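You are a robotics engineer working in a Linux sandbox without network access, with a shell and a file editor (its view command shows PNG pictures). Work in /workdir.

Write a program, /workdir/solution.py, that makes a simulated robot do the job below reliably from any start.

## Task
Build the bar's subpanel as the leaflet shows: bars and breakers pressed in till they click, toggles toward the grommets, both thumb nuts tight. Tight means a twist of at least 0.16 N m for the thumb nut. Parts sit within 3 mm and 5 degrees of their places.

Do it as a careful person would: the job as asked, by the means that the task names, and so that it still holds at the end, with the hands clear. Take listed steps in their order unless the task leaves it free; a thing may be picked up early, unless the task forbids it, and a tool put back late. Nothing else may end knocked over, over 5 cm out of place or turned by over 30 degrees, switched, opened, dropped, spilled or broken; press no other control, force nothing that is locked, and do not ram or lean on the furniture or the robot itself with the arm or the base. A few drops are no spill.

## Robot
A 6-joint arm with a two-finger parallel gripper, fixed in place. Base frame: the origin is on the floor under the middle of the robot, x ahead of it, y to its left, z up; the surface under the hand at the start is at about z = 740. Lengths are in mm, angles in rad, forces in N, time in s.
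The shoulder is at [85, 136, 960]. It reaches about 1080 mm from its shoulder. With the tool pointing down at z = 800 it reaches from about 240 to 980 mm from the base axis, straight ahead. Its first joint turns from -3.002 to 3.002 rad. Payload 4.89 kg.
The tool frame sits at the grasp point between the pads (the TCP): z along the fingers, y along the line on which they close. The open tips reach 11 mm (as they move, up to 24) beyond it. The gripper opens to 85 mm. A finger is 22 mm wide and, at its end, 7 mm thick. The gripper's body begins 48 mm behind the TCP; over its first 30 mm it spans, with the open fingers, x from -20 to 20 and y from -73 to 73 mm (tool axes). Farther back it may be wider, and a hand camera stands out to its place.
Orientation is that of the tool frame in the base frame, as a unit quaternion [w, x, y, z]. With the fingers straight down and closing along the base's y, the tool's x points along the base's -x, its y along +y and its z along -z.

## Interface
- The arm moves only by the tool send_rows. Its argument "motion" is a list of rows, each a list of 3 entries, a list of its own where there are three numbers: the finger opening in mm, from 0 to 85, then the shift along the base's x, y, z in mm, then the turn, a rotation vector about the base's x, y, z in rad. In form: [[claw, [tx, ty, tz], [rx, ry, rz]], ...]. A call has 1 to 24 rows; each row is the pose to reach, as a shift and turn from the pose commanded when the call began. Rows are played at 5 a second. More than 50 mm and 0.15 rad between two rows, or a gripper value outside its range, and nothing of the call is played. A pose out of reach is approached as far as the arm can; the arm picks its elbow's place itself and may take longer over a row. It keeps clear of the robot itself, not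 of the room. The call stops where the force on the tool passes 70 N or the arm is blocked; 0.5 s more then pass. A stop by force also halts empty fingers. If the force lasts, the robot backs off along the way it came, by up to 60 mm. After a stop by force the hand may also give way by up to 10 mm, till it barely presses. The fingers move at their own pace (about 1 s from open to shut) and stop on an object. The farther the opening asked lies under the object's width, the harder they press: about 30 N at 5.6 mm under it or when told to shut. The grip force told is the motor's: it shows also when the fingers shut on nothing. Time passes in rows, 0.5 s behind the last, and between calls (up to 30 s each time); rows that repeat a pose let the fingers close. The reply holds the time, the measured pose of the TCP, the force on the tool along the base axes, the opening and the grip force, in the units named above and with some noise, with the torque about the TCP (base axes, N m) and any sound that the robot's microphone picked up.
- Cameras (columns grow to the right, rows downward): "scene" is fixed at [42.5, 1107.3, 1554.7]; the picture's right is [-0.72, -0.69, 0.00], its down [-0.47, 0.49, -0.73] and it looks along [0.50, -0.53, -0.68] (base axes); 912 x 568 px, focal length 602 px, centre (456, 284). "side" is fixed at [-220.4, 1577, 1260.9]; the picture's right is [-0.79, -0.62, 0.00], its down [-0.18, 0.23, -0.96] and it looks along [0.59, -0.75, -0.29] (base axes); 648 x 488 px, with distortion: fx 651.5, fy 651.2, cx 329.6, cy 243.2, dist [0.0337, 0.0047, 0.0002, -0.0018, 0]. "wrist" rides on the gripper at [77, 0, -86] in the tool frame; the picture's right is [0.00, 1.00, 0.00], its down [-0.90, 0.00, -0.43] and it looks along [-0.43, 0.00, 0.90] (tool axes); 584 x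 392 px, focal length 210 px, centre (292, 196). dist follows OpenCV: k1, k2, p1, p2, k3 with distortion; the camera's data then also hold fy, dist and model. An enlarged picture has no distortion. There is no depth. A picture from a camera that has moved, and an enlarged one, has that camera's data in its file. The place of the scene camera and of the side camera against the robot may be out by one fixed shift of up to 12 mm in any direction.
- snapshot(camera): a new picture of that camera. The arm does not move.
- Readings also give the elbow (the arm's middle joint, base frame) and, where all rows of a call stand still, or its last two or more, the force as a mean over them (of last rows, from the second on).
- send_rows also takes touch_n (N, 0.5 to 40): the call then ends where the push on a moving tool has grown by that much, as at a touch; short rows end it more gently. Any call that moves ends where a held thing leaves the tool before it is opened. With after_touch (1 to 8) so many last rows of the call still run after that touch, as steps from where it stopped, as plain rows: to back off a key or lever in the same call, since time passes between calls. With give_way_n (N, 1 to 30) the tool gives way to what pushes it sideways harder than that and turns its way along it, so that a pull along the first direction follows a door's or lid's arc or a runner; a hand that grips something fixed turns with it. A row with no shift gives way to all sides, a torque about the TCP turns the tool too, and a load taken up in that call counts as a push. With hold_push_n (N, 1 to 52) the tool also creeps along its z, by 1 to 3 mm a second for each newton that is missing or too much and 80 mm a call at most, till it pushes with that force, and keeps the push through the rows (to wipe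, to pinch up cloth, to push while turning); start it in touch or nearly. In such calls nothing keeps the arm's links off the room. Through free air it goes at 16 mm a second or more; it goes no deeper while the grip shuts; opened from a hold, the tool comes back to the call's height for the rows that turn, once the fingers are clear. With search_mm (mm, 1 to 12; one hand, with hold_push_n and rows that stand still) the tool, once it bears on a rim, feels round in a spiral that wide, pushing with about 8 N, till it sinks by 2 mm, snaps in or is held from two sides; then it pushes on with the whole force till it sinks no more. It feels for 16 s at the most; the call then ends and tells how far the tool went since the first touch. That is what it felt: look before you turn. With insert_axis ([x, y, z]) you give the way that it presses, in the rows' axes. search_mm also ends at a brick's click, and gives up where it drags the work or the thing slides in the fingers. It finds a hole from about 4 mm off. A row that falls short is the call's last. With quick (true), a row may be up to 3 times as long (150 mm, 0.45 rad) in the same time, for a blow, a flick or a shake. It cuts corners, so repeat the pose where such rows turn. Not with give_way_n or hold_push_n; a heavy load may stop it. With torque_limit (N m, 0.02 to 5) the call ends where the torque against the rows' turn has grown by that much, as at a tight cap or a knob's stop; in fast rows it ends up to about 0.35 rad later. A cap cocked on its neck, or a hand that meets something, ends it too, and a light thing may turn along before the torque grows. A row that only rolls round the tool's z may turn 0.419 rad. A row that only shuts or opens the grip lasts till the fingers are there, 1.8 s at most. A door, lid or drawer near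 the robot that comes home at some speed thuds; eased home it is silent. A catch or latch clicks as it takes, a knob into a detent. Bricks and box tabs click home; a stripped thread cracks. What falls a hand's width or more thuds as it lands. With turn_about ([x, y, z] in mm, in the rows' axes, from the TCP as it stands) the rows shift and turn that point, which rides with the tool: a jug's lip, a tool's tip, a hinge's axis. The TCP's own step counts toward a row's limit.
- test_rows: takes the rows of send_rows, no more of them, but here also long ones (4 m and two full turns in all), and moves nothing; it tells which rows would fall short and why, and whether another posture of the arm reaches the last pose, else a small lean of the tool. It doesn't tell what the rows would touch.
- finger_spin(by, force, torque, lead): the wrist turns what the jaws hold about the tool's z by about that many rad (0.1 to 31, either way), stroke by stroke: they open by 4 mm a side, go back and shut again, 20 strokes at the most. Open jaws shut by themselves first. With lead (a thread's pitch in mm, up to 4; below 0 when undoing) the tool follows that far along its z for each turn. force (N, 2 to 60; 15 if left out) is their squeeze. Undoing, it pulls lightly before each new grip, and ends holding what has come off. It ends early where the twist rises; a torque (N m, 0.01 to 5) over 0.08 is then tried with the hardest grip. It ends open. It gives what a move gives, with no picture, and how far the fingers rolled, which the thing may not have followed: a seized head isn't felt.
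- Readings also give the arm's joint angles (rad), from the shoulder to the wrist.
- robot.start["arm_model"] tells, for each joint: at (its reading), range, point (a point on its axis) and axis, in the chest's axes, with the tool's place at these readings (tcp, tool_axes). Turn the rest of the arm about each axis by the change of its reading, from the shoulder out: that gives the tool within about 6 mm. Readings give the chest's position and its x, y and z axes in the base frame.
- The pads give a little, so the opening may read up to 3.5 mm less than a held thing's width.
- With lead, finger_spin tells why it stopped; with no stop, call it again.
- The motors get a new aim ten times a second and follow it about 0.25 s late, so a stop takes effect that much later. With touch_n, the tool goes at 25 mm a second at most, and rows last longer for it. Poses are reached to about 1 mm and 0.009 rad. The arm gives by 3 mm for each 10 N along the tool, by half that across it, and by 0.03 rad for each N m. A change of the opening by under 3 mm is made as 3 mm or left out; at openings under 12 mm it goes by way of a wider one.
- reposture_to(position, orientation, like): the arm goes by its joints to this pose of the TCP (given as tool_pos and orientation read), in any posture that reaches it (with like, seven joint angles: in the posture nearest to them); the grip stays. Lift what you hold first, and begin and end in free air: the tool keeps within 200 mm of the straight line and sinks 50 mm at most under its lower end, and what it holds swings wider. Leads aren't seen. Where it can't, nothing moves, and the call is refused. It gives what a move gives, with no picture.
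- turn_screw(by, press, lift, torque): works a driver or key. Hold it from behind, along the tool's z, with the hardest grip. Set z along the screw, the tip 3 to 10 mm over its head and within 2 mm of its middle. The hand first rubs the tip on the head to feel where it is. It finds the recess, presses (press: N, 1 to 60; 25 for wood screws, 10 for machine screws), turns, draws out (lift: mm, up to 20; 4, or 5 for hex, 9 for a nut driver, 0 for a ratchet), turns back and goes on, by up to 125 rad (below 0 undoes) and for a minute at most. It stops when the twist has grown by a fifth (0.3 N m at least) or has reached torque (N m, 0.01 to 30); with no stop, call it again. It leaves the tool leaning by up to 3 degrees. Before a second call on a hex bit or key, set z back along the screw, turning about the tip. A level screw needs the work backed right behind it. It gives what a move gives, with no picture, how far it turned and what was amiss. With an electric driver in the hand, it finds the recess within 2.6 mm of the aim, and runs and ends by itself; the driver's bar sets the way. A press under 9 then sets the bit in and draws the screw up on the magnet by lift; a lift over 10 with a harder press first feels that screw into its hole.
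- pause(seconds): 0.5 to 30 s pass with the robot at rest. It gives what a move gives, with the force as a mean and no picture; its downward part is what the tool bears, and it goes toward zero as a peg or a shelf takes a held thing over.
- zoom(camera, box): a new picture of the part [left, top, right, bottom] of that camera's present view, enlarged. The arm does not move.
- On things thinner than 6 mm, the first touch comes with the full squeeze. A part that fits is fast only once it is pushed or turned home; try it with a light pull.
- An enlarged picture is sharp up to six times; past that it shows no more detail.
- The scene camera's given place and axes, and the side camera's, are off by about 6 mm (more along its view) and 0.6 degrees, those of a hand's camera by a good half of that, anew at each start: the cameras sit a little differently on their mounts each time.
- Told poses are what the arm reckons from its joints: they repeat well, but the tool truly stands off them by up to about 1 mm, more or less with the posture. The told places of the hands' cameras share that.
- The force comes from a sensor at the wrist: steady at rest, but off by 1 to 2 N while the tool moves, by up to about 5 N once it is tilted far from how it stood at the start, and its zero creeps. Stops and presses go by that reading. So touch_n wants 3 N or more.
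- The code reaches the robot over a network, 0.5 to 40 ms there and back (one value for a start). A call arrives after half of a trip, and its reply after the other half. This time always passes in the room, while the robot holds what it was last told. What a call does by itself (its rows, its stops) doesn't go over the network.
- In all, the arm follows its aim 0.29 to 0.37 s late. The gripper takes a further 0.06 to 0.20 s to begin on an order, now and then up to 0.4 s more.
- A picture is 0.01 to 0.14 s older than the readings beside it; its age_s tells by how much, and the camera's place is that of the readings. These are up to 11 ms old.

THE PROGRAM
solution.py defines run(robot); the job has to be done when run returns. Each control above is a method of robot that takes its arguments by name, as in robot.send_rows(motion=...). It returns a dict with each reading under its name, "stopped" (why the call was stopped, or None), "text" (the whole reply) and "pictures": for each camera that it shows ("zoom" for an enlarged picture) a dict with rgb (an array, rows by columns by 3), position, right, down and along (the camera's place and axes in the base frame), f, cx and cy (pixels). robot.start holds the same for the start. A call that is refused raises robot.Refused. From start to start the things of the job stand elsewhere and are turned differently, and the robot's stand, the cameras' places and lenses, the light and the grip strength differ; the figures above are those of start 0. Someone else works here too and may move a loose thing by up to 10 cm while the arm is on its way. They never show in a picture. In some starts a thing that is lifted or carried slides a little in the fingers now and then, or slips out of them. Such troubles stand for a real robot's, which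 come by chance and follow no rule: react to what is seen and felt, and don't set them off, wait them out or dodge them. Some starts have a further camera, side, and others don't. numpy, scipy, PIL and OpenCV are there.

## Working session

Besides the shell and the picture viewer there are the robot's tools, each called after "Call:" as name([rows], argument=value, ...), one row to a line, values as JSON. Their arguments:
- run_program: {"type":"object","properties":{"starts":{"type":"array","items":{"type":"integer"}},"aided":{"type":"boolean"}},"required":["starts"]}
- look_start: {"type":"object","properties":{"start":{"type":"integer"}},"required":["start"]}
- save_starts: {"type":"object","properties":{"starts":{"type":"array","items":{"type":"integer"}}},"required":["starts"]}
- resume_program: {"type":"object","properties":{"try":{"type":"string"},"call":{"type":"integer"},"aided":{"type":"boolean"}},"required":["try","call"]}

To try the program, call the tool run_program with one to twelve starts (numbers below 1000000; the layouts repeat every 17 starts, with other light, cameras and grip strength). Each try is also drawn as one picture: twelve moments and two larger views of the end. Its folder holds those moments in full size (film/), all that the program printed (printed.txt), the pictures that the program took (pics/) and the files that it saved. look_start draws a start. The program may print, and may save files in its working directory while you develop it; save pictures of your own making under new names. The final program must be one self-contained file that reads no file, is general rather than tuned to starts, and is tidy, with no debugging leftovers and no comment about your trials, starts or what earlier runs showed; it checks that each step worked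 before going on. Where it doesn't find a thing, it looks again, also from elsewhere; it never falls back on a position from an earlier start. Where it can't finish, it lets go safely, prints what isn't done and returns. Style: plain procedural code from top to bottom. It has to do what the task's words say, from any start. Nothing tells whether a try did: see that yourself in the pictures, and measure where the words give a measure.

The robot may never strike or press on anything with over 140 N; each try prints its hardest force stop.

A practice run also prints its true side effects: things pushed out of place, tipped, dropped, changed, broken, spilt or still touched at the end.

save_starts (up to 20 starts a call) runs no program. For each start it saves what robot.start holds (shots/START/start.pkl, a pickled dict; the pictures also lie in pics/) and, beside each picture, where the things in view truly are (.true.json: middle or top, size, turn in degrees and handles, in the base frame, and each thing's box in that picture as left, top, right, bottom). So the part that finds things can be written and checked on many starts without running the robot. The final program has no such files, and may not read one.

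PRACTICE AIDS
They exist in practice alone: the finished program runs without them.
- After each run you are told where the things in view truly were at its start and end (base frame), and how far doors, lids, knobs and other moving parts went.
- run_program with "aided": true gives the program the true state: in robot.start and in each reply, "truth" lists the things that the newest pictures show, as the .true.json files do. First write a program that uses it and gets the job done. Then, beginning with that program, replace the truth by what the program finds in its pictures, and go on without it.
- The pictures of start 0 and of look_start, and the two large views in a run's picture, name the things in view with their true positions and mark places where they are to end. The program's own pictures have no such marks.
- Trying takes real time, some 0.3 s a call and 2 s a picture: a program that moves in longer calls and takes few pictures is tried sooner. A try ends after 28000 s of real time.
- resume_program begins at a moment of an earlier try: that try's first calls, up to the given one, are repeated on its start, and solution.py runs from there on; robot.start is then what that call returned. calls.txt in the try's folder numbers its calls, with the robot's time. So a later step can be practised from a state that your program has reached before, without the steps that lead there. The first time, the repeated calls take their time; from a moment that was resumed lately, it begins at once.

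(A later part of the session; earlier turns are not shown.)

```bash
cd /workdir && cat src/f_arm.py src/g_travel.py src/h_survey.py
```

```text
# ---------------------------------------------------------------- the arm


def measure_arm(start):
    """Takes the lengths of the links and the joints' ranges from the robot's own model."""
    model = start["arm_model"]
    used = [0, 1, 3, 4, 5, 6]
    points = np.array(model["point"])[used] + start["chest position"]
    axes = unit(np.array(model["axis"])[used])

    def apart(a, b, axis):
        return np.linalg.norm(np.cross(b - a, axis))

    S.base = np.array([*points[0, :2], points[1, 2]])
    S.upper_arm, S.forearm = apart(points[1], points[2], axes[1]), apart(points[2], points[3], axes[1])
    S.wrist_side = (points[4] - points[0]) @ axes[1]
    S.wrist_offset = apart(points[4], points[5], axes[5])
    S.hand_length = (np.add(model["tcp"], start["chest position"]) - points[4]) @ axes[5]
    S.limits = np.array(model["range"])[used] + [0.1, -0.1]
    S.limits[2, 0] = 0.12
    S.limits[4] = [0.45, np.pi - 0.45]


def wrist_axes(position, z):
    """For a TCP and a tool's z: the wrist's middle, the shoulder's axis and the middle wrist joint's axis."""
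    wrist = position - S.hand_length * z
    out = wrist - S.base
    swing = np.arctan2(out[..., 1], out[..., 0]) - np.arcsin(np.minimum(1, S.wrist_side / np.hypot(out[..., 0], out[..., 1])))
    shoulder = np.stack([-np.sin(swing), np.cos(swing), 0 * swing], -1)
    return wrist, shoulder, unit(np.cross(z, shoulder))


def solve_arm(poses):
    """The joint angles at these poses, by how far each is out of reach (mm), and points along the arm."""
    z = poses[..., :3, 2]
    wrist, shoulder, link = wrist_axes(poses[..., :3, 3], z)
    ahead = np.cross(shoulder, UP)
    knuckle = wrist - S.wrist_offset * link
    out, rise = ((knuckle - S.base) * ahead).sum(-1), knuckle[..., 2] - S.base[2]
    a, b = S.upper_arm, S.forearm
    bend = np.arccos(np.clip((out ** 2 + rise ** 2 - a * a - b * b) / (2 * a * b), -1, 1))
    lift = np.arctan2(out, rise) - np.arctan2(b * np.sin(bend), a + b * np.cos(bend))
    pitch = np.arctan2(-link[..., 2], (link * ahead).sum(-1))
    roll = np.arctan2((poses[..., :3, 1] * link).sum(-1), -(poses[..., :3, 0] * link).sum(-1))
    joints = np.stack([np.arctan2(ahead[..., 1], ahead[..., 0]), lift, bend, lift + bend - pitch,
                       np.arccos(np.clip((z * shoulder).sum(-1), -1, 1)), roll], -1)
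    longest = np.sqrt(a * a + b * b + 2 * a * b * np.cos(S.limits[2, 0] + 0.01))
    beyond = out - np.sqrt(np.maximum(longest ** 2 - rise ** 2, 0))
    elbow = S.base + a * (np.sin(lift)[..., None] * ahead + np.cos(lift)[..., None] * UP)
    side = S.wrist_side * shoulder
    chain = [(poses[..., :3, 3] - 140 * z, wrist - 25 * z, 5), (wrist, knuckle - 20 * link, 4),
             (knuckle, knuckle - 1.15 * side, 5), (knuckle - side, elbow, 11), (elbow + side, S.base + side, 8)]
    spheres = [p + (q - p) * t for p, q, count in chain for t in np.linspace(0, 1, count)]
    return joints, beyond, np.stack(spheres, -2)


def reachable(poses, spare=0.0):
    joints, beyond, spheres = solve_arm(poses)
    off_base = np.linalg.norm(spheres[..., :5, :2] - S.base[:2], axis=-1).min(-1) > 280
    return ((joints >= S.limits[:, 0]) & (joints <= S.limits[:, 1])).all(-1) & (beyond <= -spare + 0.5) & off_base


def tool_poses(positions, z, rolls):
    """Tool poses from TCPs, directions of the fingers and angles of the last joint."""
    link = wrist_axes(positions, z)[2]
    x = -link * np.cos(rolls)[..., None] - np.cross(z, link) * np.sin(rolls)[..., None]
    poses = np.tile(np.eye(4), rolls.shape + (1, 1))
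    poses[..., :3, :] = np.stack([x, np.cross(z, x), z, positions], -1)
    return poses


def pulled_in(poses):
    """The poses, each drawn toward the shoulder as far as the arm needs to reach it."""
    poses = np.array(poses)
    joints, beyond, _ = solve_arm(poses)
    poses[..., 0, 3] -= np.maximum(beyond, 0) * np.cos(joints[..., 0])
    poses[..., 1, 3] -= np.maximum(beyond, 0) * np.sin(joints[..., 0])
    return poses


def line(A, B, count):
    """count poses from A (left out) straight to B."""
    t = np.arange(1, count + 1)[:, None] / count
    poses = np.tile(np.eye(4), (count, 1, 1))
    poses[:, :3, :3] = Rotation.from_rotvec(t * turn_of(B[:3, :3] @ A[:3, :3].T)).as_matrix() @ A[:3, :3]
    poses[:, :3, 3] = A[:3, 3] + t * (B[:3, 3] - A[:3, 3])
    return poses


def rows_needed(A, B, step):
    return int(max(1, np.ceil(np.linalg.norm(B[:3, 3] - A[:3, 3]) / step), np.ceil(angle_between(A, B) / 7)))


def swing(A, B, step):
    """Poses from A (left out) to B round the robot's base, with the last joint kept in its range."""
    ends = np.array([A, B])
    out = ends[:, :3, 3] - S.base
    polar = np.column_stack([np.hypot(out[:, 0], out[:, 1]), np.arctan2(out[:, 1], out[:, 0]), ends[:, 2, 3],
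                             solve_arm(ends)[0][:, 5], ends[:, :3, 2]])
    t = np.linspace(0, 1, 121)
    mixed = polar[0] + t[:, None] * (polar[1] - polar[0])
    positions = np.column_stack([S.base[0] + mixed[:, 0] * np.cos(mixed[:, 1]), S.base[1] + mixed[:, 0] * np.sin(mixed[:, 1]), mixed[:, 2]])
    poses = tool_poses(positions, unit(mixed[:, 4:]), mixed[:, 3])
    turns = Rotation.from_matrix(poses[1:, :3, :3] @ poses[:-1, :3, :3].transpose(0, 2, 1)).magnitude()
    effort = np.maximum(np.linalg.norm(np.diff(positions, axis=0), axis=1) / step, turns / 0.115) + 1e-6
    effort = np.concatenate([[0], np.cumsum(effort)])
    chosen = np.searchsorted(effort, np.linspace(0, effort[-1], int(np.ceil(effort[-1])) + 1)[1:])
    return poses[np.minimum(chosen, 120)]


def note(reply):
    """Takes in the readings of a reply."""
    w, x, y, z = reply["orientation"]
    S.tool = frame(Rotation.from_quat([x, y, z, w]).as_matrix(), reply["tool_pos"])
    S.reply = reply
    S.force = np.array(reply.get("mean force", reply["ft_force"]), float)
    S.clicked |= any(sound in str(reply.get("heard")) for sound in ("snap", "click"))
    if "heard" in reply.get("text", ""): say("HEARD", reply.get("heard"))  #D
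    return reply


def holds():
    return abs(S.reply["finger_gap"] - S.held["width"] + 1) < 3.5 and S.reply["finger_force"] > 5


def send(poses, gap=None, **options):
    """One call of rows through these poses; the rows count from where the tool now stands."""
    S.gap = S.gap if gap is None else float(np.clip(gap, 0, 85))
    rows = [[S.gap, (T[:3, 3] - S.tool[:3, 3]).tolist(), turn_of(T[:3, :3] @ S.tool[:3, :3].T).tolist()] for T in poses]
    reply = note(S.robot.send_rows(motion=rows, **options))
    if S.held is not None and ("left the tool" in str(reply["stopped"]) or not holds()):
        raise Trouble("the " + S.held["kind"] + " slipped out of the fingers")
    return reply


def follow(poses, gap=None):
    """Goes through the poses in free air and comes to rest at the last."""
    poses = list(poses) + [poses[-1]]
    while poses:
        rows = []
        while poses and len(rows) < 22:
            last = rows[-1] if rows else S.tool
            rows.append(line(last, poses[0], rows_needed(last, poses[0], 48))[0])
            if np.allclose(rows[-1], poses[0], atol=1e-6):
                poses.pop(0)
        reply = send(rows, gap)
        if reply["stopped"]:
            raise Trouble("a move was stopped: " + str(reply["stopped"]))
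        if np.linalg.norm(S.tool[:3, 3] - rows[-1][:3, 3]) > 25 or angle_between(S.tool, rows[-1]) > 8:
            raise Trouble("the arm did not get where it was sent")


def settle(T, within=0.3):
    """Takes out what is left between the tool and the pose T."""
    for _ in range(3):
        if np.linalg.norm(S.tool[:3, 3] - T[:3, 3]) < within and angle_between(S.tool, T) < within:
            return
        follow([T])


def slide(T, step=25, gap=None):
    follow(line(S.tool, T, rows_needed(S.tool, T, step)), gap)
# ---------------------------------------------------------------- getting about without touching anything

DOWN = np.diag([-1.0, 1.0, -1.0])
ARM_RADII = np.repeat([42, 44, 46, 48, 62], [5, 4, 5, 11, 8])


def others(*without):
    return [t for t in S.things if not any(t is other for other in without)]


def obstacles(*without):
    """The boxes of everything known on the bench, but for the given things."""
    return np.vstack([S.boards, S.clutter, thing_boxes(others(*without))])


def blockers_of(*without):
    """The boxes that can hide something from the camera."""
    return np.vstack([S.boards, thing_boxes(others(*without))])


def clearance(poses, gap, world, load=NO_BOXES, limit=15):
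    """At each pose, the least distance (up to limit) from the hand, its load and the arm to the world."""
    poses = np.asarray(poses)
    hand = hand_boxes(gap)
    spheres = solve_arm(poses)[2]
    least = least_gaps(poses, np.vstack([hand, load]), world, limit)
    least = np.minimum(least, lowest(placed(hand[2:], poses)).min(1) - S.bench)
    least = np.minimum(least, (spheres[..., 2] - ARM_RADII).min(1) - S.bench)
    tall = world[2 * world[:, 2] - lowest(world) > (spheres[..., 2] - ARM_RADII).min() - limit]
    if len(tall):
        least = np.minimum(least, (room_around(spheres.reshape(-1, 3), tall).reshape(len(poses), -1) - ARM_RADII).min(1))
    return least


def raised(T, by):
    return pulled_in(shifted(T, by * UP))


def route(A, B, gap, world, load=NO_BOXES, step=45):
    """The lowest way from A to B that stays clear: up, round the base, and down. None if there is none."""
    wanted = np.minimum(10, clearance([A, B], gap, world, load) - 1.5)
    for extra in (0, 25, 55, 90, 130, 180, 240, 320):
        level = max(A[2, 3], B[2, 3]) + extra
        top_a, top_b = raised(A, level - A[2, 3]), raised(B, level - B[2, 3])
        across = pulled_in(swing(top_a, top_b, 15))
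        rise, sink = line(A, top_a, rows_needed(A, top_a, 20)), line(top_b, B, rows_needed(top_b, B, 20))
        if not reachable(across).all() or clearance(across, gap, world, load).min() < min(10, wanted.min() + extra / 4):
            continue
        if all(clearance(leg, gap, world, load).min() >= least for leg, least in zip((rise, sink), wanted)):
            return [*line(A, top_a, rows_needed(A, top_a, step)), *pulled_in(swing(top_a, top_b, step)),
                    *line(top_b, B, rows_needed(top_b, B, step))]
    return None


def load_boxes():
    return NO_BOXES if S.held is None else boxes_of(KINDS[S.held["kind"]]["solids"], S.held["in hand"])


def travel(T, gap=None):
    """Takes the hand, with what it holds, to the pose T."""
    world, load = obstacles(S.held), load_boxes()
    width = max(S.gap, gap or 0) if S.held is None else S.held["width"]
    way = route(S.tool, T, width, world, load, 45 if S.held is None else 32)
    if way is None:
        raise Trouble("no clear way for the hand")
    follow(way, gap)


# ---------------------------------------------------------------- taking pictures


def make_view(picture):
    u, _, vt = np.linalg.svd(np.stack([picture["right"], picture["down"], picture["along"]], 1))
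    told = frame(u @ vt, picture["position"] - S.camera_shift)
    tone = cv2.GaussianBlur(np.sqrt(picture["rgb"].astype(np.float32) / 255 + 0.02), (0, 0), 0.8)
    return dict(told=told, pose=nudged(told, S.camera_error), f=picture["f"], rgb=picture["rgb"], tone=tone,
                centre=np.array([picture["cx"], picture["cy"]]) - 0.5, tool=S.tool,
                hand=placed(hand_boxes(S.reply["finger_gap"]), S.tool))


def look(points=None, margin=0):
    """A picture from the hand's camera, enlarged onto the points and margin mm around them."""
    height, width = S.lens["rgb"].shape[:2]
    box = [0, 0, width, height]
    if points is not None:
        now = dict(S.lens, pose=S.tool @ S.mount)
        points = np.atleast_2d(points)
        depth = np.maximum(apply(inv(now["pose"]), points)[:, 2:], 30)
        pixels, pad = project(now, points), margin * now["f"] / depth
        low, high = (pixels - pad).min(0), (pixels + pad).max(0)
        half = np.array([width, height]) / 2 * np.clip(((high - low) / [width, height]).max(), 1 / 6, 1)
        middle = np.clip((low + high) / 2, half, [width, height] - half)
        box = np.rint([*(middle - half), *(middle + half)]).astype(int).tolist()
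    return make_view(S.robot.zoom(camera="wrist", box=box)["pictures"]["zoom"])


def viewpoint(target, distance, facing, slant):
    """The tool pose whose camera looks along the heading facing, slant degrees off the plumb line, at the target."""
    R = rot("z", facing) @ rot("y", 13 - slant) @ DOWN
    sight = rot("z", facing) @ rot("y", -slant) @ -UP
    return frame(R, target - distance * sight - R @ S.mount[:3, 3])


def arrives(way):
    """Follows a way, and tells whether the arm got to its end; near its own stand it may decline."""
    try:
        follow(way)
    except Trouble as trouble:  #D
        say("NOT ARRIVED", trouble, way[-1][:3, 3], S.tool[:3, 3], solve_arm(way[-1])[0], S.reply["joint angles"], S.reply["text"][-200:].replace("\n", "|")); return False  #D
    except Trouble:
        return False
    return True


def go_look(target, distance, facings, slants=(13, 26, 40, 52)):
    """Takes the camera to the first of these views of the target that is within reach and clear."""
    poses = np.array([viewpoint(target, distance, facing, slant) for slant in slants for facing in facings])
    poses = poses[reachable(poses, 5)]
    world = obstacles()
    for T in poses:
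        way = clearance([T], S.gap, world)[0] > 12 and route(S.tool, T, S.gap, world)
        if way and arrives(way):
            return True
    return False


def outward(point):
    return heading(point - S.base)
# ---------------------------------------------------------------- finding the enclosure


def ground_grid(centre, reach, step):
    points = square(reach, step)
    side = int(round(np.sqrt(len(points))))
    return points.reshape(side, side, 3) + [centre[0], centre[1], S.bench]


def strip_poses(view, centre):
    """The likeliest poses of the enclosure, told by its long copper strip on the black platform."""
    ground = ground_grid(centre, 600, 4)
    pixels = project(view, ground + 12 * UP)
    copper, dark = painted(view, COPPER, pixels), painted(view, BLACK, pixels)
    found = []
    for a in range(0, 360, 4):
        x, y, _ = (square(100, 4) @ rot("z", a)).T.reshape(3, 51, 51)
        score = 1.0
        for image, low, high in ((copper, 11, 29), (dark, -34, 6), (dark, 33, 45)):
            band = (np.abs(x) < 86) & (y > low) & (y < high)
            score = score * cv2.filter2D(image, -1, band / band.sum())
        found.append((score.max(), frame(rot("z", a), ground.reshape(-1, 3)[score.argmax()])))
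    peaks = [f for k, f in enumerate(found) if f[0] >= max(found[k - 1][0], found[(k + 1) % len(found)][0])]
    return [T for score, T in sorted(peaks, key=lambda f: -f[0])[:4] if score > 0.1]


def match_lengthwise(view, poses):
    """The enclosure's best pose along the length of these; its row of like stabs makes several look right."""
    return max((refine([view], "enclosure", T @ frame(None, [x, 0, 0]), height=5) for T in poses for x in range(-72, 73, 12)),
               key=lambda f: f[1])


def find_enclosure():
    """Looks down from high up, first where the scene camera points and then all round."""
    scene = S.robot.start["pictures"]["scene"]
    hint = scene["position"] + scene["along"] * (S.bench - scene["position"][2]) / scene["along"][2]
    for turn in (0, 25, -25, 60, -60, 100, -100):
        facing = outward(hint) + turn
        target = np.array([*(S.base + rot("z", facing) @ [740, 0, 0])[:2], S.bench])
        if not go_look(target, 560, [facing]):
            continue
        for rough in strip_poses(look(target, 400), target):
            close = look(rough[:3, 3], 190)
            found = search([close], "enclosure", rough[:3, 3], 70, KINDS["enclosure"]["usual"], 4)
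            T, quality = match_lengthwise(close, [P for _, P in found])
            say("enclosure", quality)  #D
            if quality > 0.45:
                return T
    raise Trouble("the enclosure was not found")


def calibrate(views, T):
    """Finds the hand camera's error on its mount, together with the enclosure's pose, from views of it."""
    kind = KINDS["enclosure"]
    prior = np.diag(1 / np.array([20, 20, 1, 0.002, 0.002, 0.1, 3, 3, 3, 0.005, 0.005, 0.005]) ** 2)
    T = frame(rot("z", heading(T[:3, 0])), [*T[:2, 3], S.bench])
    state = np.concatenate([np.zeros(6), S.camera_error])

    def errors_at(x, seen):
        return np.concatenate([edge_errors(dict(v, pose=nudged(v["told"], x[6:])), nudged(T, x[:6]), t) for v, t in seen])

    # Each view is first matched by itself, since together they disagree by the camera's error.
    singles = [refine([v], "enclosure", search_near([v], "enclosure", T, 12), height=4)[0] for v in views]
    for window in (1.0, 1.5, 1.0, 0.7):
        seen = [(v, terms) for v, P in zip(views, singles) for terms in [edge_terms(v, kind, P, window, NO_BOXES)] if terms]
        terms = [np.concatenate([t[k] for _, t in seen]) for k in range(5)]
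        for width in (10, 3, 1.5, window, window):
            errors = errors_at(state, seen)
            J = np.array([errors_at(state + d, seen) - errors for d in 1e-5 * np.eye(12)]).T / 1e-5
            weights = edge_weights(terms, errors, width) / 10
            state = state - np.linalg.solve(J.T @ (J * weights[:, None]) + prior, J.T @ (weights * errors) + prior @ state)
        S.camera_error = state[6:]
        singles = [nudged(T, state[:6])] * len(views)
        for v in views:
            v["pose"] = nudged(v["told"], S.camera_error)
    return singles[0]


def search_near(views, name, T, reach, blockers=NO_BOXES):
    """The best pose within reach of T that is turned as T is."""
    step = max(1.5, reach / 6)
    shifts = square(reach, step)
    scores = np.mean([likeness(v, name, [T], shifts, step, blockers) for v in views], 0)
    return shifted(T, shifts[scores.argmax()])
```

```bash
cd /workdir && cat src/i_parts.py src/j_overview.py src/k_plan.py
```

```text
# ---------------------------------------------------------------- finding the parts

SURE, LIKELY = 0.58, 0.44


def best_views(views, point, radius, blockers, count):
    """The views that show a ring round the point most fully and most nearly from above."""
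    ring = point + radius * np.array([rot("z", a)[0] for a in range(0, 360, 45)] + [0 * UP])
    merits = [np.mean(in_picture(v, project(v, ring)) & ~hidden(v, ring, blockers)) ** 3
              * unit(v["pose"][:3, 3] - point)[2] ** 2 * np.sqrt(v["f"] / np.linalg.norm(v["pose"][:3, 3] - point)) for v in views]
    return [views[k] for k in np.argsort(merits)[::-1][:count] if merits[k] > 0.4 * max(merits) > 0]


def identify(views, name, spot, reach, blockers, rests):
    """The likeliest pose of the kind near a spot on the bench, as a thing; None if nothing there is like it."""
    kind = KINDS[name]
    views = best_views(views, spot + 20 * UP, (1.1 if name == "cover" else 0.7) * kind["radius"], blockers, 2)
    rough = search(views[:1], name, spot, reach, rests, blockers=blockers) if views else []
    fine = [refine(views, name, T, blockers) for score, T in rough[:3] if score > max(0.2, 0.85 * rough[0][0])]
    return max((dict(kind=name, pose=T, quality=quality, placed=False) for T, quality in fine),
               key=lambda t: t["quality"], default=None)


def overlaps(thing, boxes):
    return least_gaps(thing["pose"][None], boxes_of(KINDS[thing["kind"]]["solids"], frame()), boxes, 0)[0] < -4


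def sightings(views, name, count, blockers, rests):
    """The things of the kind that show in the views, best first; the search ends once count of them are sure."""
    kind = KINDS[name]
    spots = []
    for view in views:
        if name == "cover" or view["f"] > 1.2 * S.lens["f"]:
            centre = on_level(view, np.array(view["rgb"].shape[1::-1]) / 2, S.bench)
            spots += likely_spots(view, name, ground_grid(centre, 300, 2), grown(blockers, 2))
    found, tried = [], []
    for _, spot in sorted(spots, key=lambda s: -s[0]):
        if len(tried) > 10 + 3 * count or sum(t["quality"] > SURE for t in found) >= count:
            break
        if any(np.linalg.norm(spot - other) < min(30, 0.6 * kind["radius"]) for other in tried):
            continue
        tried.append(spot)
        thing = identify(views, name, spot, 110 if name == "cover" else 0.75 * kind["radius"], blockers, rests)
        if thing and thing["quality"] > 0.3 and not overlaps(thing, blockers):
            rivals = [t for t in found if overlaps(thing, thing_boxes([t]))]
            if all(t["quality"] < thing["quality"] for t in rivals):
                found = [t for t in found if not any(t is rival for rival in rivals)] + [thing]
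    return sorted(found, key=lambda t: -t["quality"])


def yellowness(views, thing):
    """How much more yellow than the bench a thing's middle looks; this tells brass from silver."""
    points = apply(thing["pose"], KINDS[thing["kind"]]["middle"] + square(3, 1.5) + [15, 0, 0])
    shares = []
    for view in best_views(views, middle_of(thing), 30, blockers_of(thing), 5):
        colour = sample(view["rgb"], project(view, points)).mean(0) / np.percentile(view["rgb"], 85, axis=(0, 1))
        shares.append(1 - colour[2] / colour[0])
    return np.mean(shares or [0])


# ---------------------------------------------------------------- finding what else stands on the bench


def depth_points(view, partners):
    """Points on the view's edges, each at the height at which the partner views agree with it best."""
    def reduced(v):
        lens = np.array([[v["f"], 0, v["centre"][0] - 0.25], [0, v["f"], v["centre"][1] - 0.25], [0, 0, 1.5]]) / 1.5
        return cv2.resize(v["tone"].mean(2), None, fx=1 / 1.5, fy=1 / 1.5, interpolation=cv2.INTER_AREA), lens

    def local_mean(image):
        return cv2.blur(image, (5, 5))

    grey, lens = reduced(view)
    mean = local_mean(grey)
    spread = local_mean(grey * grey) - mean * mean
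    eye, to_ray = view["pose"][:3, 3], view["pose"][:3, :3] @ np.linalg.inv(lens)
    drops = 1 / np.linspace(1 / (eye[2] - S.bench - 290), 1 / (eye[2] + 20), 150)
    v, u = np.nonzero(cv2.Canny((grey * 250).astype(np.uint8), 20, 50))
    votes = np.zeros((len(drops), len(u)), np.float32)
    for partner in partners:
        image, other_lens = reduced(partner)
        for k, drop in enumerate(drops):
            warp = other_lens @ partner["pose"][:3, :3].T @ (drop * to_ray - np.outer(eye - partner["pose"][:3, 3], to_ray[2]))
            seen = cv2.warpPerspective(image, warp, grey.shape[::-1], flags=cv2.INTER_LINEAR | cv2.WARP_INVERSE_MAP)
            level = local_mean(seen)
            agreement = 2 * (local_mean(seen * grey) - level * mean) / (local_mean(seen * seen) - level * level + spread + 2e-5)
            votes[k] += cv2.blur(np.maximum(agreement * (np.abs(level - mean) < 0.15), 0) ** 2, (3, 3))[v, u]
    best = votes.argmax(0)
    rival = np.where(np.abs(np.arange(len(drops))[:, None] - best) > 8, votes, 0).max(0)
    rays = np.column_stack([u, v, np.ones(len(u))]) @ to_ray.T
    points = eye - rays * (drops[best] / rays[:, 2])[:, None]
    points = points[(votes.max(0) > np.maximum(1.4, rival + 0.3)) & (rays[:, 2] < -0.3)]
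    points = points[(points[:, 2] > S.bench + 9) & (points[:, 2] < S.bench + 285)]
    return points[~hidden(view, points, grown(view["hand"], 3))]


def find_boards(points):
    """The boxes of the leaflets that lean on their stands, from the points that lie on them."""
    boards, lean = [NO_BOXES], np.tan(np.radians(27))
    normals = np.array([rot("z", a)[:2, 1] for a in range(360)])
    while True:
        tall = points[points[:, 2] > S.bench + 80]
        feet = (tall[:, :2] @ normal - (tall[:, 2] - S.bench) * lean for normal in normals)
        votes = np.array([np.histogram(foot, 1000, (-2000, 2000))[0] for foot in feet])
        votes = ndimage.uniform_filter1d(votes * 3.0, 3, axis=1)
        turn, cell = np.unravel_index(votes.argmax(), votes.shape)
        if votes.max() < 200:
            return np.vstack(boards)
        T = frame(rot("z", turn), [*(normals[turn] * (cell * 4 - 1998)), S.bench])
        local = apply(inv(T), points)
        along = np.sort(local[(np.abs(local[:, 1] - local[:, 2] * lean) < 7) & (local[:, 2] > 60), 0])
        first = (np.searchsorted(along, along + 425) - np.arange(len(along))).argmax()
        low, high = np.percentile(along[(along >= along[first]) & (along < along[first] + 425)], [0.5, 99.5])
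        # What was not seen of its width is most likely at the end that is far from the work.
        work = apply(inv(T), S.box["pose"][:3, 3])[0]
        span = [end + s * np.clip(420 - (high - low), 5, 70 if s * (end - work) > 0 else 25) for s, end in ((-1, low), (1, high))]
        boards += [boxes_of([block(span, (0, 299), (-40, 2), NOTHING)], T @ frame(rot("x", 63))),
                   boxes_of([block(span, (100, 200), (0, 170), NOTHING)], T)]
        points = points[room_around(points, np.vstack(boards)) > 18]


def columns(points):
    """Boxes that stand on the bench and reach up to the points, wherever these make up a body of some size."""
    cells, cell_of, counts = np.unique(np.floor(points[:, :2] / 10).astype(int), axis=0, return_inverse=True, return_counts=True)
    solids, taken = [], []
    for k in np.flatnonzero(counts >= 6):
        inside = points[cell_of.ravel() == k]
        top = np.sort(inside[:, 2])[-3]
        if (inside[:, 2] > top - 12).sum() >= 6:
            solids.append(block(*np.percentile(inside[:, :2], [10, 90], axis=0).T + [-1.5, 1.5], (S.bench, top + 2), NOTHING))
            taken.append(cells[k] - cells.min(0))
    if not solids:
        return NO_BOXES
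    solids, at = np.array(solids), tuple(np.transpose(taken))
    grid = np.zeros(np.ptp(cells, axis=0) + 1, bool)
    grid[at] = True
    body = ndimage.label(grid, np.ones((3, 3)))[0][at]
    return boxes_of(solids[np.bincount(body, solids[:, 5] > 15)[body] >= 8], frame())
# ---------------------------------------------------------------- the first look round

NEAR_TILES = [(x, -170) for x in range(-400, 401, 200)] + [(x, 50) for x in range(400, -401, -200)]
FAR_TILES = [(-600, 50), (-600, -170), (-300, -390), (0, -390), (300, -390), (600, -170), (600, 50), (400, 270), (-400, 270)]


def begin(robot):
    S.robot, S.clicked = robot, False
    note(robot.start)
    measure_arm(robot.start)
    S.gap, S.held, S.things, S.bench, S.camera_error = 85.0, None, [], 740.0, np.zeros(6)
    S.camera_shift = robot.start["pictures"]["wrist"]["position"] - apply(S.tool, CAMERA)
    S.lens = make_view(robot.start["pictures"]["wrist"])
    S.mount = inv(S.tool) @ S.lens["pose"]
    # Till the bench has been surveyed, the hand keeps out of the whole layer in which things may stand.
    layer = [block((330, 1500), 1500, (0, 275), NOTHING)]
    S.clutter = np.vstack([boxes_of(layer, frame(rot("z", a), [*S.base[:2], S.bench])) for a in range(0, 360, 45)])
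    S.boards, S.chance, S.variety = NO_BOXES, np.random.default_rng(0), 0.0


def survey_enclosure():
    slide(raised(S.tool, max(0, S.bench + 380 - S.tool[2, 3])), 45)
    T = find_enclosure()
    middle, views = apply(T, [0, 0, 30]), []
    for turn, distance, slants in ((0, 410, (13, 26, 40)), (-110, 410, (13, 2, -10, -22)), (110, 410, (13, 2, -10, -22)),
                                   (0, 470, (42, 50))):
        if go_look(middle, distance, [outward(middle) + turn, outward(middle) + 0.7 * turn], slants):
            views.append(look(middle, 135))
    if not views:
        raise Trouble("the enclosure could not be seen from close by")
    S.box = dict(kind="enclosure", pose=calibrate(views, match_lengthwise(views[0], [T])[0]), placed=True)
    S.things, S.bench = [S.box], S.box["pose"][2, 3]


def look_over(spot):
    """From high above a spot: an enlarged and a whole picture, and whole ones from two places close by."""
    if not any(go_look(spot, distance, [outward(spot)]) for distance in (440, 520, 620)):
        return []
    views, start = [look(spot, 170), look()], S.tool
    for aside in ([0, 60, 0], [-60, 0, 0]):
        T = pulled_in(shifted(start, rot("z", outward(spot)) @ aside))
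        if reachable(T) and clearance([T], S.gap, obstacles())[0] > 5:
            slide(T, 45)
            views.append(look())
    return views


def closer_look(thing):
    """Looks at a doubtful thing from right above and fits it anew."""
    middle = middle_of(thing)
    if any(go_look(middle, distance, [outward(middle)]) for distance in (400, 480, 600)):
        kind = KINDS[thing["kind"]]
        again = identify([look(middle, 1.2 * kind["radius"] + 20)], thing["kind"], np.array([*middle[:2], S.bench]),
                         10 + kind["radius"] / 4, blockers_of(thing), kind["usual"] + kind["unusual"])
        say("closer", thing["kind"], thing["quality"], again and again["quality"])  #D
        thing.update(again or dict(quality=0))


def find_parts(views):
    """Adds the parts that are still missing, as far as the views show them; tells whether all are there."""
    for name, kind in KINDS.items():
        missing = sum(step[0] == name for step in STEPS) - sum(t["kind"] == name for t in others(S.box))
        if missing > 0:
            found = sightings(views, name, missing, blockers_of(), kind["usual"])[:missing + 2]
            if sum(t["quality"] > SURE for t in found) < missing:
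                for thing in found:
                    if thing["quality"] <= SURE:
                        closer_look(thing)
            for thing in sorted(found, key=lambda t: -t["quality"])[:missing]:
                if thing["quality"] > LIKELY and not overlaps(thing, blockers_of()):
                    S.things.append(thing)
            say("found", name, [t["quality"] for t in found])  #D
    return len(S.things) == len(STEPS) + 1


def survey():
    """Finds the enclosure, the parts, what else stands about, and the stretch of bench that is sure to be there."""
    survey_enclosure()
    views, points = [], np.zeros((0, 3))
    for tiles in (NEAR_TILES, FAR_TILES, NEAR_TILES):
        groups = [group for x, y in tiles for group in [look_over(apply(S.box["pose"], [x, y, 0]))] if group]
        S.groups = groups  #D
        views += [view for group in groups for view in group[:2]]
        for group in groups:
            nearest = sorted((g[1] for g in groups), key=lambda v: np.linalg.norm(v["pose"][:3, 3] - group[1]["pose"][:3, 3]))
            points = np.vstack([points, depth_points(group[1], group[2:] + nearest[1:4])])
        S.boards = find_boards(points)
        if find_parts(views):
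            break
    else:
        raise Trouble("not all parts were found")
    bars = sorted((t for t in S.things if t["kind"] == "bar"), key=lambda t: yellowness(views, t))
    S.things = others(*bars) + bars
    cover = next(t for t in S.things if t["kind"] == "cover")
    hulls = [boxes_of([block(115, 80, (-20, 110), NOTHING)], t["pose"]) for t in (S.box, cover)]
    for boxes, margin in ((np.vstack([S.boards] + hulls), 18), (thing_boxes(S.things), 8)):
        points = points[room_around(points, boxes) > margin]
    S.clutter = np.vstack([columns(points), boxes_of([block(100, 75, (-12, -2), NOTHING)], cover["pose"])])
    corners = apply(S.box["pose"], [[x, y, 0] for x in (-115, 115) for y in (-80, 80)])
    S.free_bench = cv2.convexHull(np.array([middle_of(t) for t in S.things] + list(corners), np.float32)[:, :2].copy())
# ---------------------------------------------------------------- choosing how to take a part and where to put it

SAFE_HEIGHT = 74  # no loose part stands higher


def open_gap(width):
    return min(85.0, width + (6 if S.cramped else 11))


def way_up(closing, up=UP):
    """The direction nearest to up in which fingers that close along this line can come and go."""
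    return unit(up - (closing @ up)[..., None] * closing)


def pad_choices(grip, z, floors):
    """Places of the finger tips for fingers that point along z, with how well they hold, best first."""
    axis, (i, j) = grip["axis"], [k for k in range(3) if k != grip["axis"]]
    x = np.cross(np.eye(3)[axis], z)
    face = np.zeros((81, 3))
    face[:, [i, j]] = square(4, 1)[:, :2] / 4.5 * grip["half"][[i, j]]
    offsets = square(np.hypot(*grip["half"][[i, j]]) + 3, 1.5)
    tips = offsets[:, :1] * z + offsets[:, 1:2] * x
    for up, level in floors:
        tips = tips[(tips + grip["centre"]) @ up - 11 * abs(x @ up) - (grip["width"] / 2 + 12) * abs(up[axis]) >= level]
    behind, aside = (tips @ z)[:, None] - face @ z, (tips @ x)[:, None] - face @ x
    touch = (behind > 0) & (behind < 30) & (np.abs(aside) < 11)
    area = 4 * grip["half"][i] * grip["half"][j]
    share = np.minimum(1, touch.mean(1) * area / min(area, 330))
    lever = np.linalg.norm(touch @ face / (touch.sum(1, keepdims=True) + 1e-9), axis=1)
    merit = np.sqrt(share) - lever / 80 - np.abs(tips @ x) / 150 - np.abs(tips @ z) / 400
    order = []
    for k in np.argsort(-merit):
        if share[k] > 0.22 and len(order) < 40 and np.linalg.norm(tips[order] - tips[k], axis=1).min(initial=9) > 2.5 * S.cramped:
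            order.append(k)
    return grip["centre"] + tips[order], merit[order]


def grasps_of(name, ups, fitting):
    """The kind's grasps that work with each of these directions of the part up: (grip, tool in the part's frame, merit)."""
    kind = KINDS[name]
    key = (fitting, S.cramped, *np.round(np.ravel(ups) * 30).astype(int))
    if key in kind["grasps"]:
        return kind["grasps"][key]
    own, found = boxes_of(kind["solids"], frame()), []
    bottoms = [-resting(kind["solids"], np.array([up, up, up]))[2, 3] for up in ups]
    for grip in kind["grips"]:
        if (fitting and not grip["fits"]) or abs(ups[0][grip["axis"]]) > 0.72 or abs(ups[1][grip["axis"]]) > 0.15:
            continue
        floors = [(ups[0], bottoms[0] + 1.4), (ups[1], bottoms[1] + (-1.8 if name == "bar" and not fitting else 2))]
        floors += [(UP, grip["floor"])] if grip["floor"] else []
        closing = np.eye(3)[grip["axis"]]
        for angle in np.arange(0, 360, 7.5):
            z = rot("xyz"[grip["axis"]], angle) @ np.roll(closing, 1)
            lean = max(np.degrees(np.arccos(np.clip(-z @ up, -1, 1))) for up in ups)
            if lean > (31 if fitting else 69):
                continue
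            tips, merits = pad_choices(grip, z, floors)
            for y in (closing, -closing) if len(tips) else ():
                R = np.column_stack([np.cross(y, z), y, z])
                tools = np.array([frame(R, tip - z * tip_reach(grip["width"])) for tip in tips])
                free = least_gaps(tools, hand_boxes(grip["width"] + 2.4), own, 1)
                for lift in [0 * UP] + [way_up(closing, up) * height for up in ups for height in (12, 30)]:
                    free = np.minimum(free, least_gaps(frame(None, lift) @ tools, hand_boxes(open_gap(grip["width"])), own, 1))
                chosen = []
                for k in np.flatnonzero(free > 0.75):
                    if len(chosen) < (12 if S.cramped else 2) and np.linalg.norm(tips[chosen] - tips[k], axis=1).min(initial=9) > 4:
                        chosen.append(k)
                found += [(grip, tools[k], merits[k] + grip["liking"] - lean / (40 if fitting else 150)) for k in chosen]
    if kind["alike"] > 2 and min(abs(up[2]) for up in ups) > 0.99:
        found = [(grip, frame(rot("z", a)) @ tool, merit) for grip, tool, merit in found for a in range(0, 180, 30)]
    kind["grasps"][key] = found
    return found


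def room_for(tools, widths, world, lifts=(0, 14, 32, 60)):
    """The hand's clearance on its way down to each of the tool poses; far below zero for those out of reach."""
    room = np.where(reachable(tools, 2), 15.0, -99.0)
    for width in np.unique(widths):
        for lift in lifts:
            live = np.flatnonzero((widths == width) & (room > 0))
            if len(live):
                poses = tools[live]
                poses[:, :3, 3] += lift * way_up(poses[:, :3, 1])
                poses = pulled_in(poses)
                room[live] = np.minimum(room[live], np.where(reachable(poses), clearance(poses, width, world), -99))
    return room


def ease(tools, room, least):
    """A merit for tool poses with this much room: clear of things, and not at the end of the arm's ranges."""
    joints, beyond, _ = solve_arm(tools)
    slack = np.minimum(joints - S.limits[:, 0], S.limits[:, 1] - joints)[:, [0, 3, 4, 5]].min(1)
    merit = np.sqrt(np.clip(room, 0, 12) / 12) + np.minimum(slack, 0.4) / 2 + np.minimum(-beyond, 20) / 100
    return np.where(room >= least, merit + S.chance.uniform(0, S.variety + 1e-6, len(room)), -np.inf)


def pick_choices(thing, pose, up, fitting, world):
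    """The grasps with which the thing can be taken at this pose and turned that way up, best first."""
    grasps = grasps_of(thing["kind"], [pose[2, :3], up], fitting)
    if not grasps:
        return []
    tools = pose @ np.array([g[1] for g in grasps])
    room = room_for(tools, np.array([open_gap(g[0]["width"]) for g in grasps]), world)
    merits = ease(tools, room, 1.2 if S.cramped else 3) + [g[2] for g in grasps]
    return [dict(thing=thing, grasp=grasps[k][1], width=grasps[k][0]["width"], merit=merits[k])
            for k in np.argsort(-merits) if merits[k] > -np.inf]


def plan_fitting(thing, pose, place, world):
    """The best way to take the upright thing at this pose to its place in the enclosure."""
    kind = KINDS[thing["kind"]]
    picks = pick_choices(thing, pose, UP, True, world)[:60] if pose[2, 2] > 0.85 else []
    moves = [dict(pick, place=frame(rot("z", a), place)) for pick in picks for a in np.arange(kind["alike"]) * 360 / kind["alike"]]
    if not moves:
        return None
    tools = S.box["pose"] @ np.array([m["place"] @ m["grasp"] for m in moves])
    room = room_for(tools, np.array([min(85, m["width"] + 6) for m in moves]), world)
    room[~reachable(frame(None, kind["hover"] * UP) @ tools, 3)] = -99
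    merits = ease(tools, room, 0.5) + [m["merit"] for m in moves]
    return moves[merits.argmax()] if merits.max() > -np.inf else None


def free_spots(thing, world, shunned=None):
    """A few spots on the bench with much room round them, well within reach."""
    points = ground_grid(S.box["pose"][:3, 3], 700, 12).reshape(-1, 3)
    points = points[[cv2.pointPolygonTest(S.free_bench, p[:2].tolist(), True) > 8 for p in points]]
    room = room_around(points + 8 * UP, world) - (0.75 if thing["kind"] != "cover" else 0.85) * KINDS[thing["kind"]]["radius"]
    radius = np.linalg.norm((points - S.base)[:, :2], axis=1)
    merit = np.minimum(room, 60) - np.maximum(radius - 720, 0) / 5 - np.maximum(450 - radius, 0) / 5
    merit[room < 8] = -np.inf
    if shunned is not None:
        merit[np.linalg.norm((points - shunned)[:, :2], axis=1) < 150] = -np.inf
    spots = []
    while len(spots) < 6 and merit.max() > -np.inf:
        spots.append(points[merit.argmax()])
        merit[np.linalg.norm(points - spots[-1], axis=1) < 45] = -np.inf
    return spots


def plan_settings(thing, pose, rest, world, shunned=None):
    """Ways to take the thing at this pose and set it down on the bench in this rest, best first."""
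    picks = pick_choices(thing, pose, rest[2, :3], False, world)
    return settings_for(thing, picks[:4] + picks[4::1 + len(picks) // 8], rest, world, shunned)


def settings_for(thing, picks, rest, world, shunned=None):
    """Ways to set the thing down in this rest when it is held in one of these ways, best first."""
    spots = free_spots(thing, world, shunned) if picks else []
    moves = [dict(pick, down=frame(rot("z", a), spot) @ rest) for pick in picks for spot in spots for a in range(0, 360, 20)]
    if not moves:
        return []
    tools = np.array([m["down"] @ m["grasp"] for m in moves])
    room = room_for(tools, np.array([open_gap(m["width"]) for m in moves]), world, (0, 25))
    around = least_gaps(np.array([m["down"] for m in moves]), boxes_of(KINDS[thing["kind"]]["solids"], frame()), world, 40)
    merits = ease(tools, np.minimum(room, around - 4), 3 if S.cramped else 5) + [m["merit"] for m in moves] + around / 100
    return [moves[k] for k in np.argsort(-merits) if merits[k] > -np.inf]


def rests_from(thing, pose):
    """The ways in which the thing may be set down: upright, or as it lies, or on a side."""
    kind = KINDS[thing["kind"]]
    rests = [resting(kind["solids"], (rest @ frame(rot("z", a)))[:3, :3])
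             for rest in [frame()] + kind["usual"] + kind["unusual"] for a in (0, 180)[:kind["alike"]]]
    rests = [rests[0], max(rests, key=lambda r: r[2, :3] @ pose[2, :3])] + rests[:(1 + len(kind["usual"])) * min(2, kind["alike"])]
    return [r for k, r in enumerate(rests) if all(r[2, :3] @ earlier[2, :3] < 0.98 for earlier in rests[:k])]


def plan_moves(thing, pose, place, world, stops):
    """The first move of a way to the thing's place with so many stops on the bench; None if there is none."""
    if stops == 0:
        return plan_fitting(thing, pose, place, world)
    for rest in rests_from(thing, pose)[:1 if stops == 1 else None]:
        moves = plan_settings(thing, pose, rest, world)
        for move in moves[:3] + moves[3::1 + len(moves) // 8]:
            if plan_moves(thing, move["down"], place, world, stops - 1):
                return move
    return None


def plan_clearing(thing, place):
    """A move that takes a loose neighbour out of the thing's way; None if that would not help."""
    loose = [t for t in others(thing) if not t["placed"] and t["kind"] != "cover"]
    loose = sorted(loose, key=lambda t: np.linalg.norm(middle_of(t) - middle_of(thing)))[:4]
    for group in [[t] for t in loose] + [loose[:count] for count in range(2, len(loose) + 1)]:
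        if any(plan_moves(thing, thing["pose"], place, obstacles(thing, *group), stops) for stops in range(3)):
            for neighbour in group:
                for rest in rests_from(neighbour, neighbour["pose"])[1::-1]:
                    moves = plan_settings(neighbour, neighbour["pose"], rest, obstacles(neighbour), middle_of(thing))
                    if moves:
                        return moves[0]
    return None


def plan(candidates, place):
    """The next move toward getting one of these parts to its place; narrow grasps come last."""
    for S.cramped in (False, True):
        for stops in range(3):
            for thing in candidates:
                move = plan_moves(thing, thing["pose"], place, obstacles(thing), stops)
                if move:
                    return move
        for thing in candidates:
            move = plan_clearing(thing, place)
            if move:
                return move
    raise Trouble("there is no room to take the " + candidates[0]["kind"])
```

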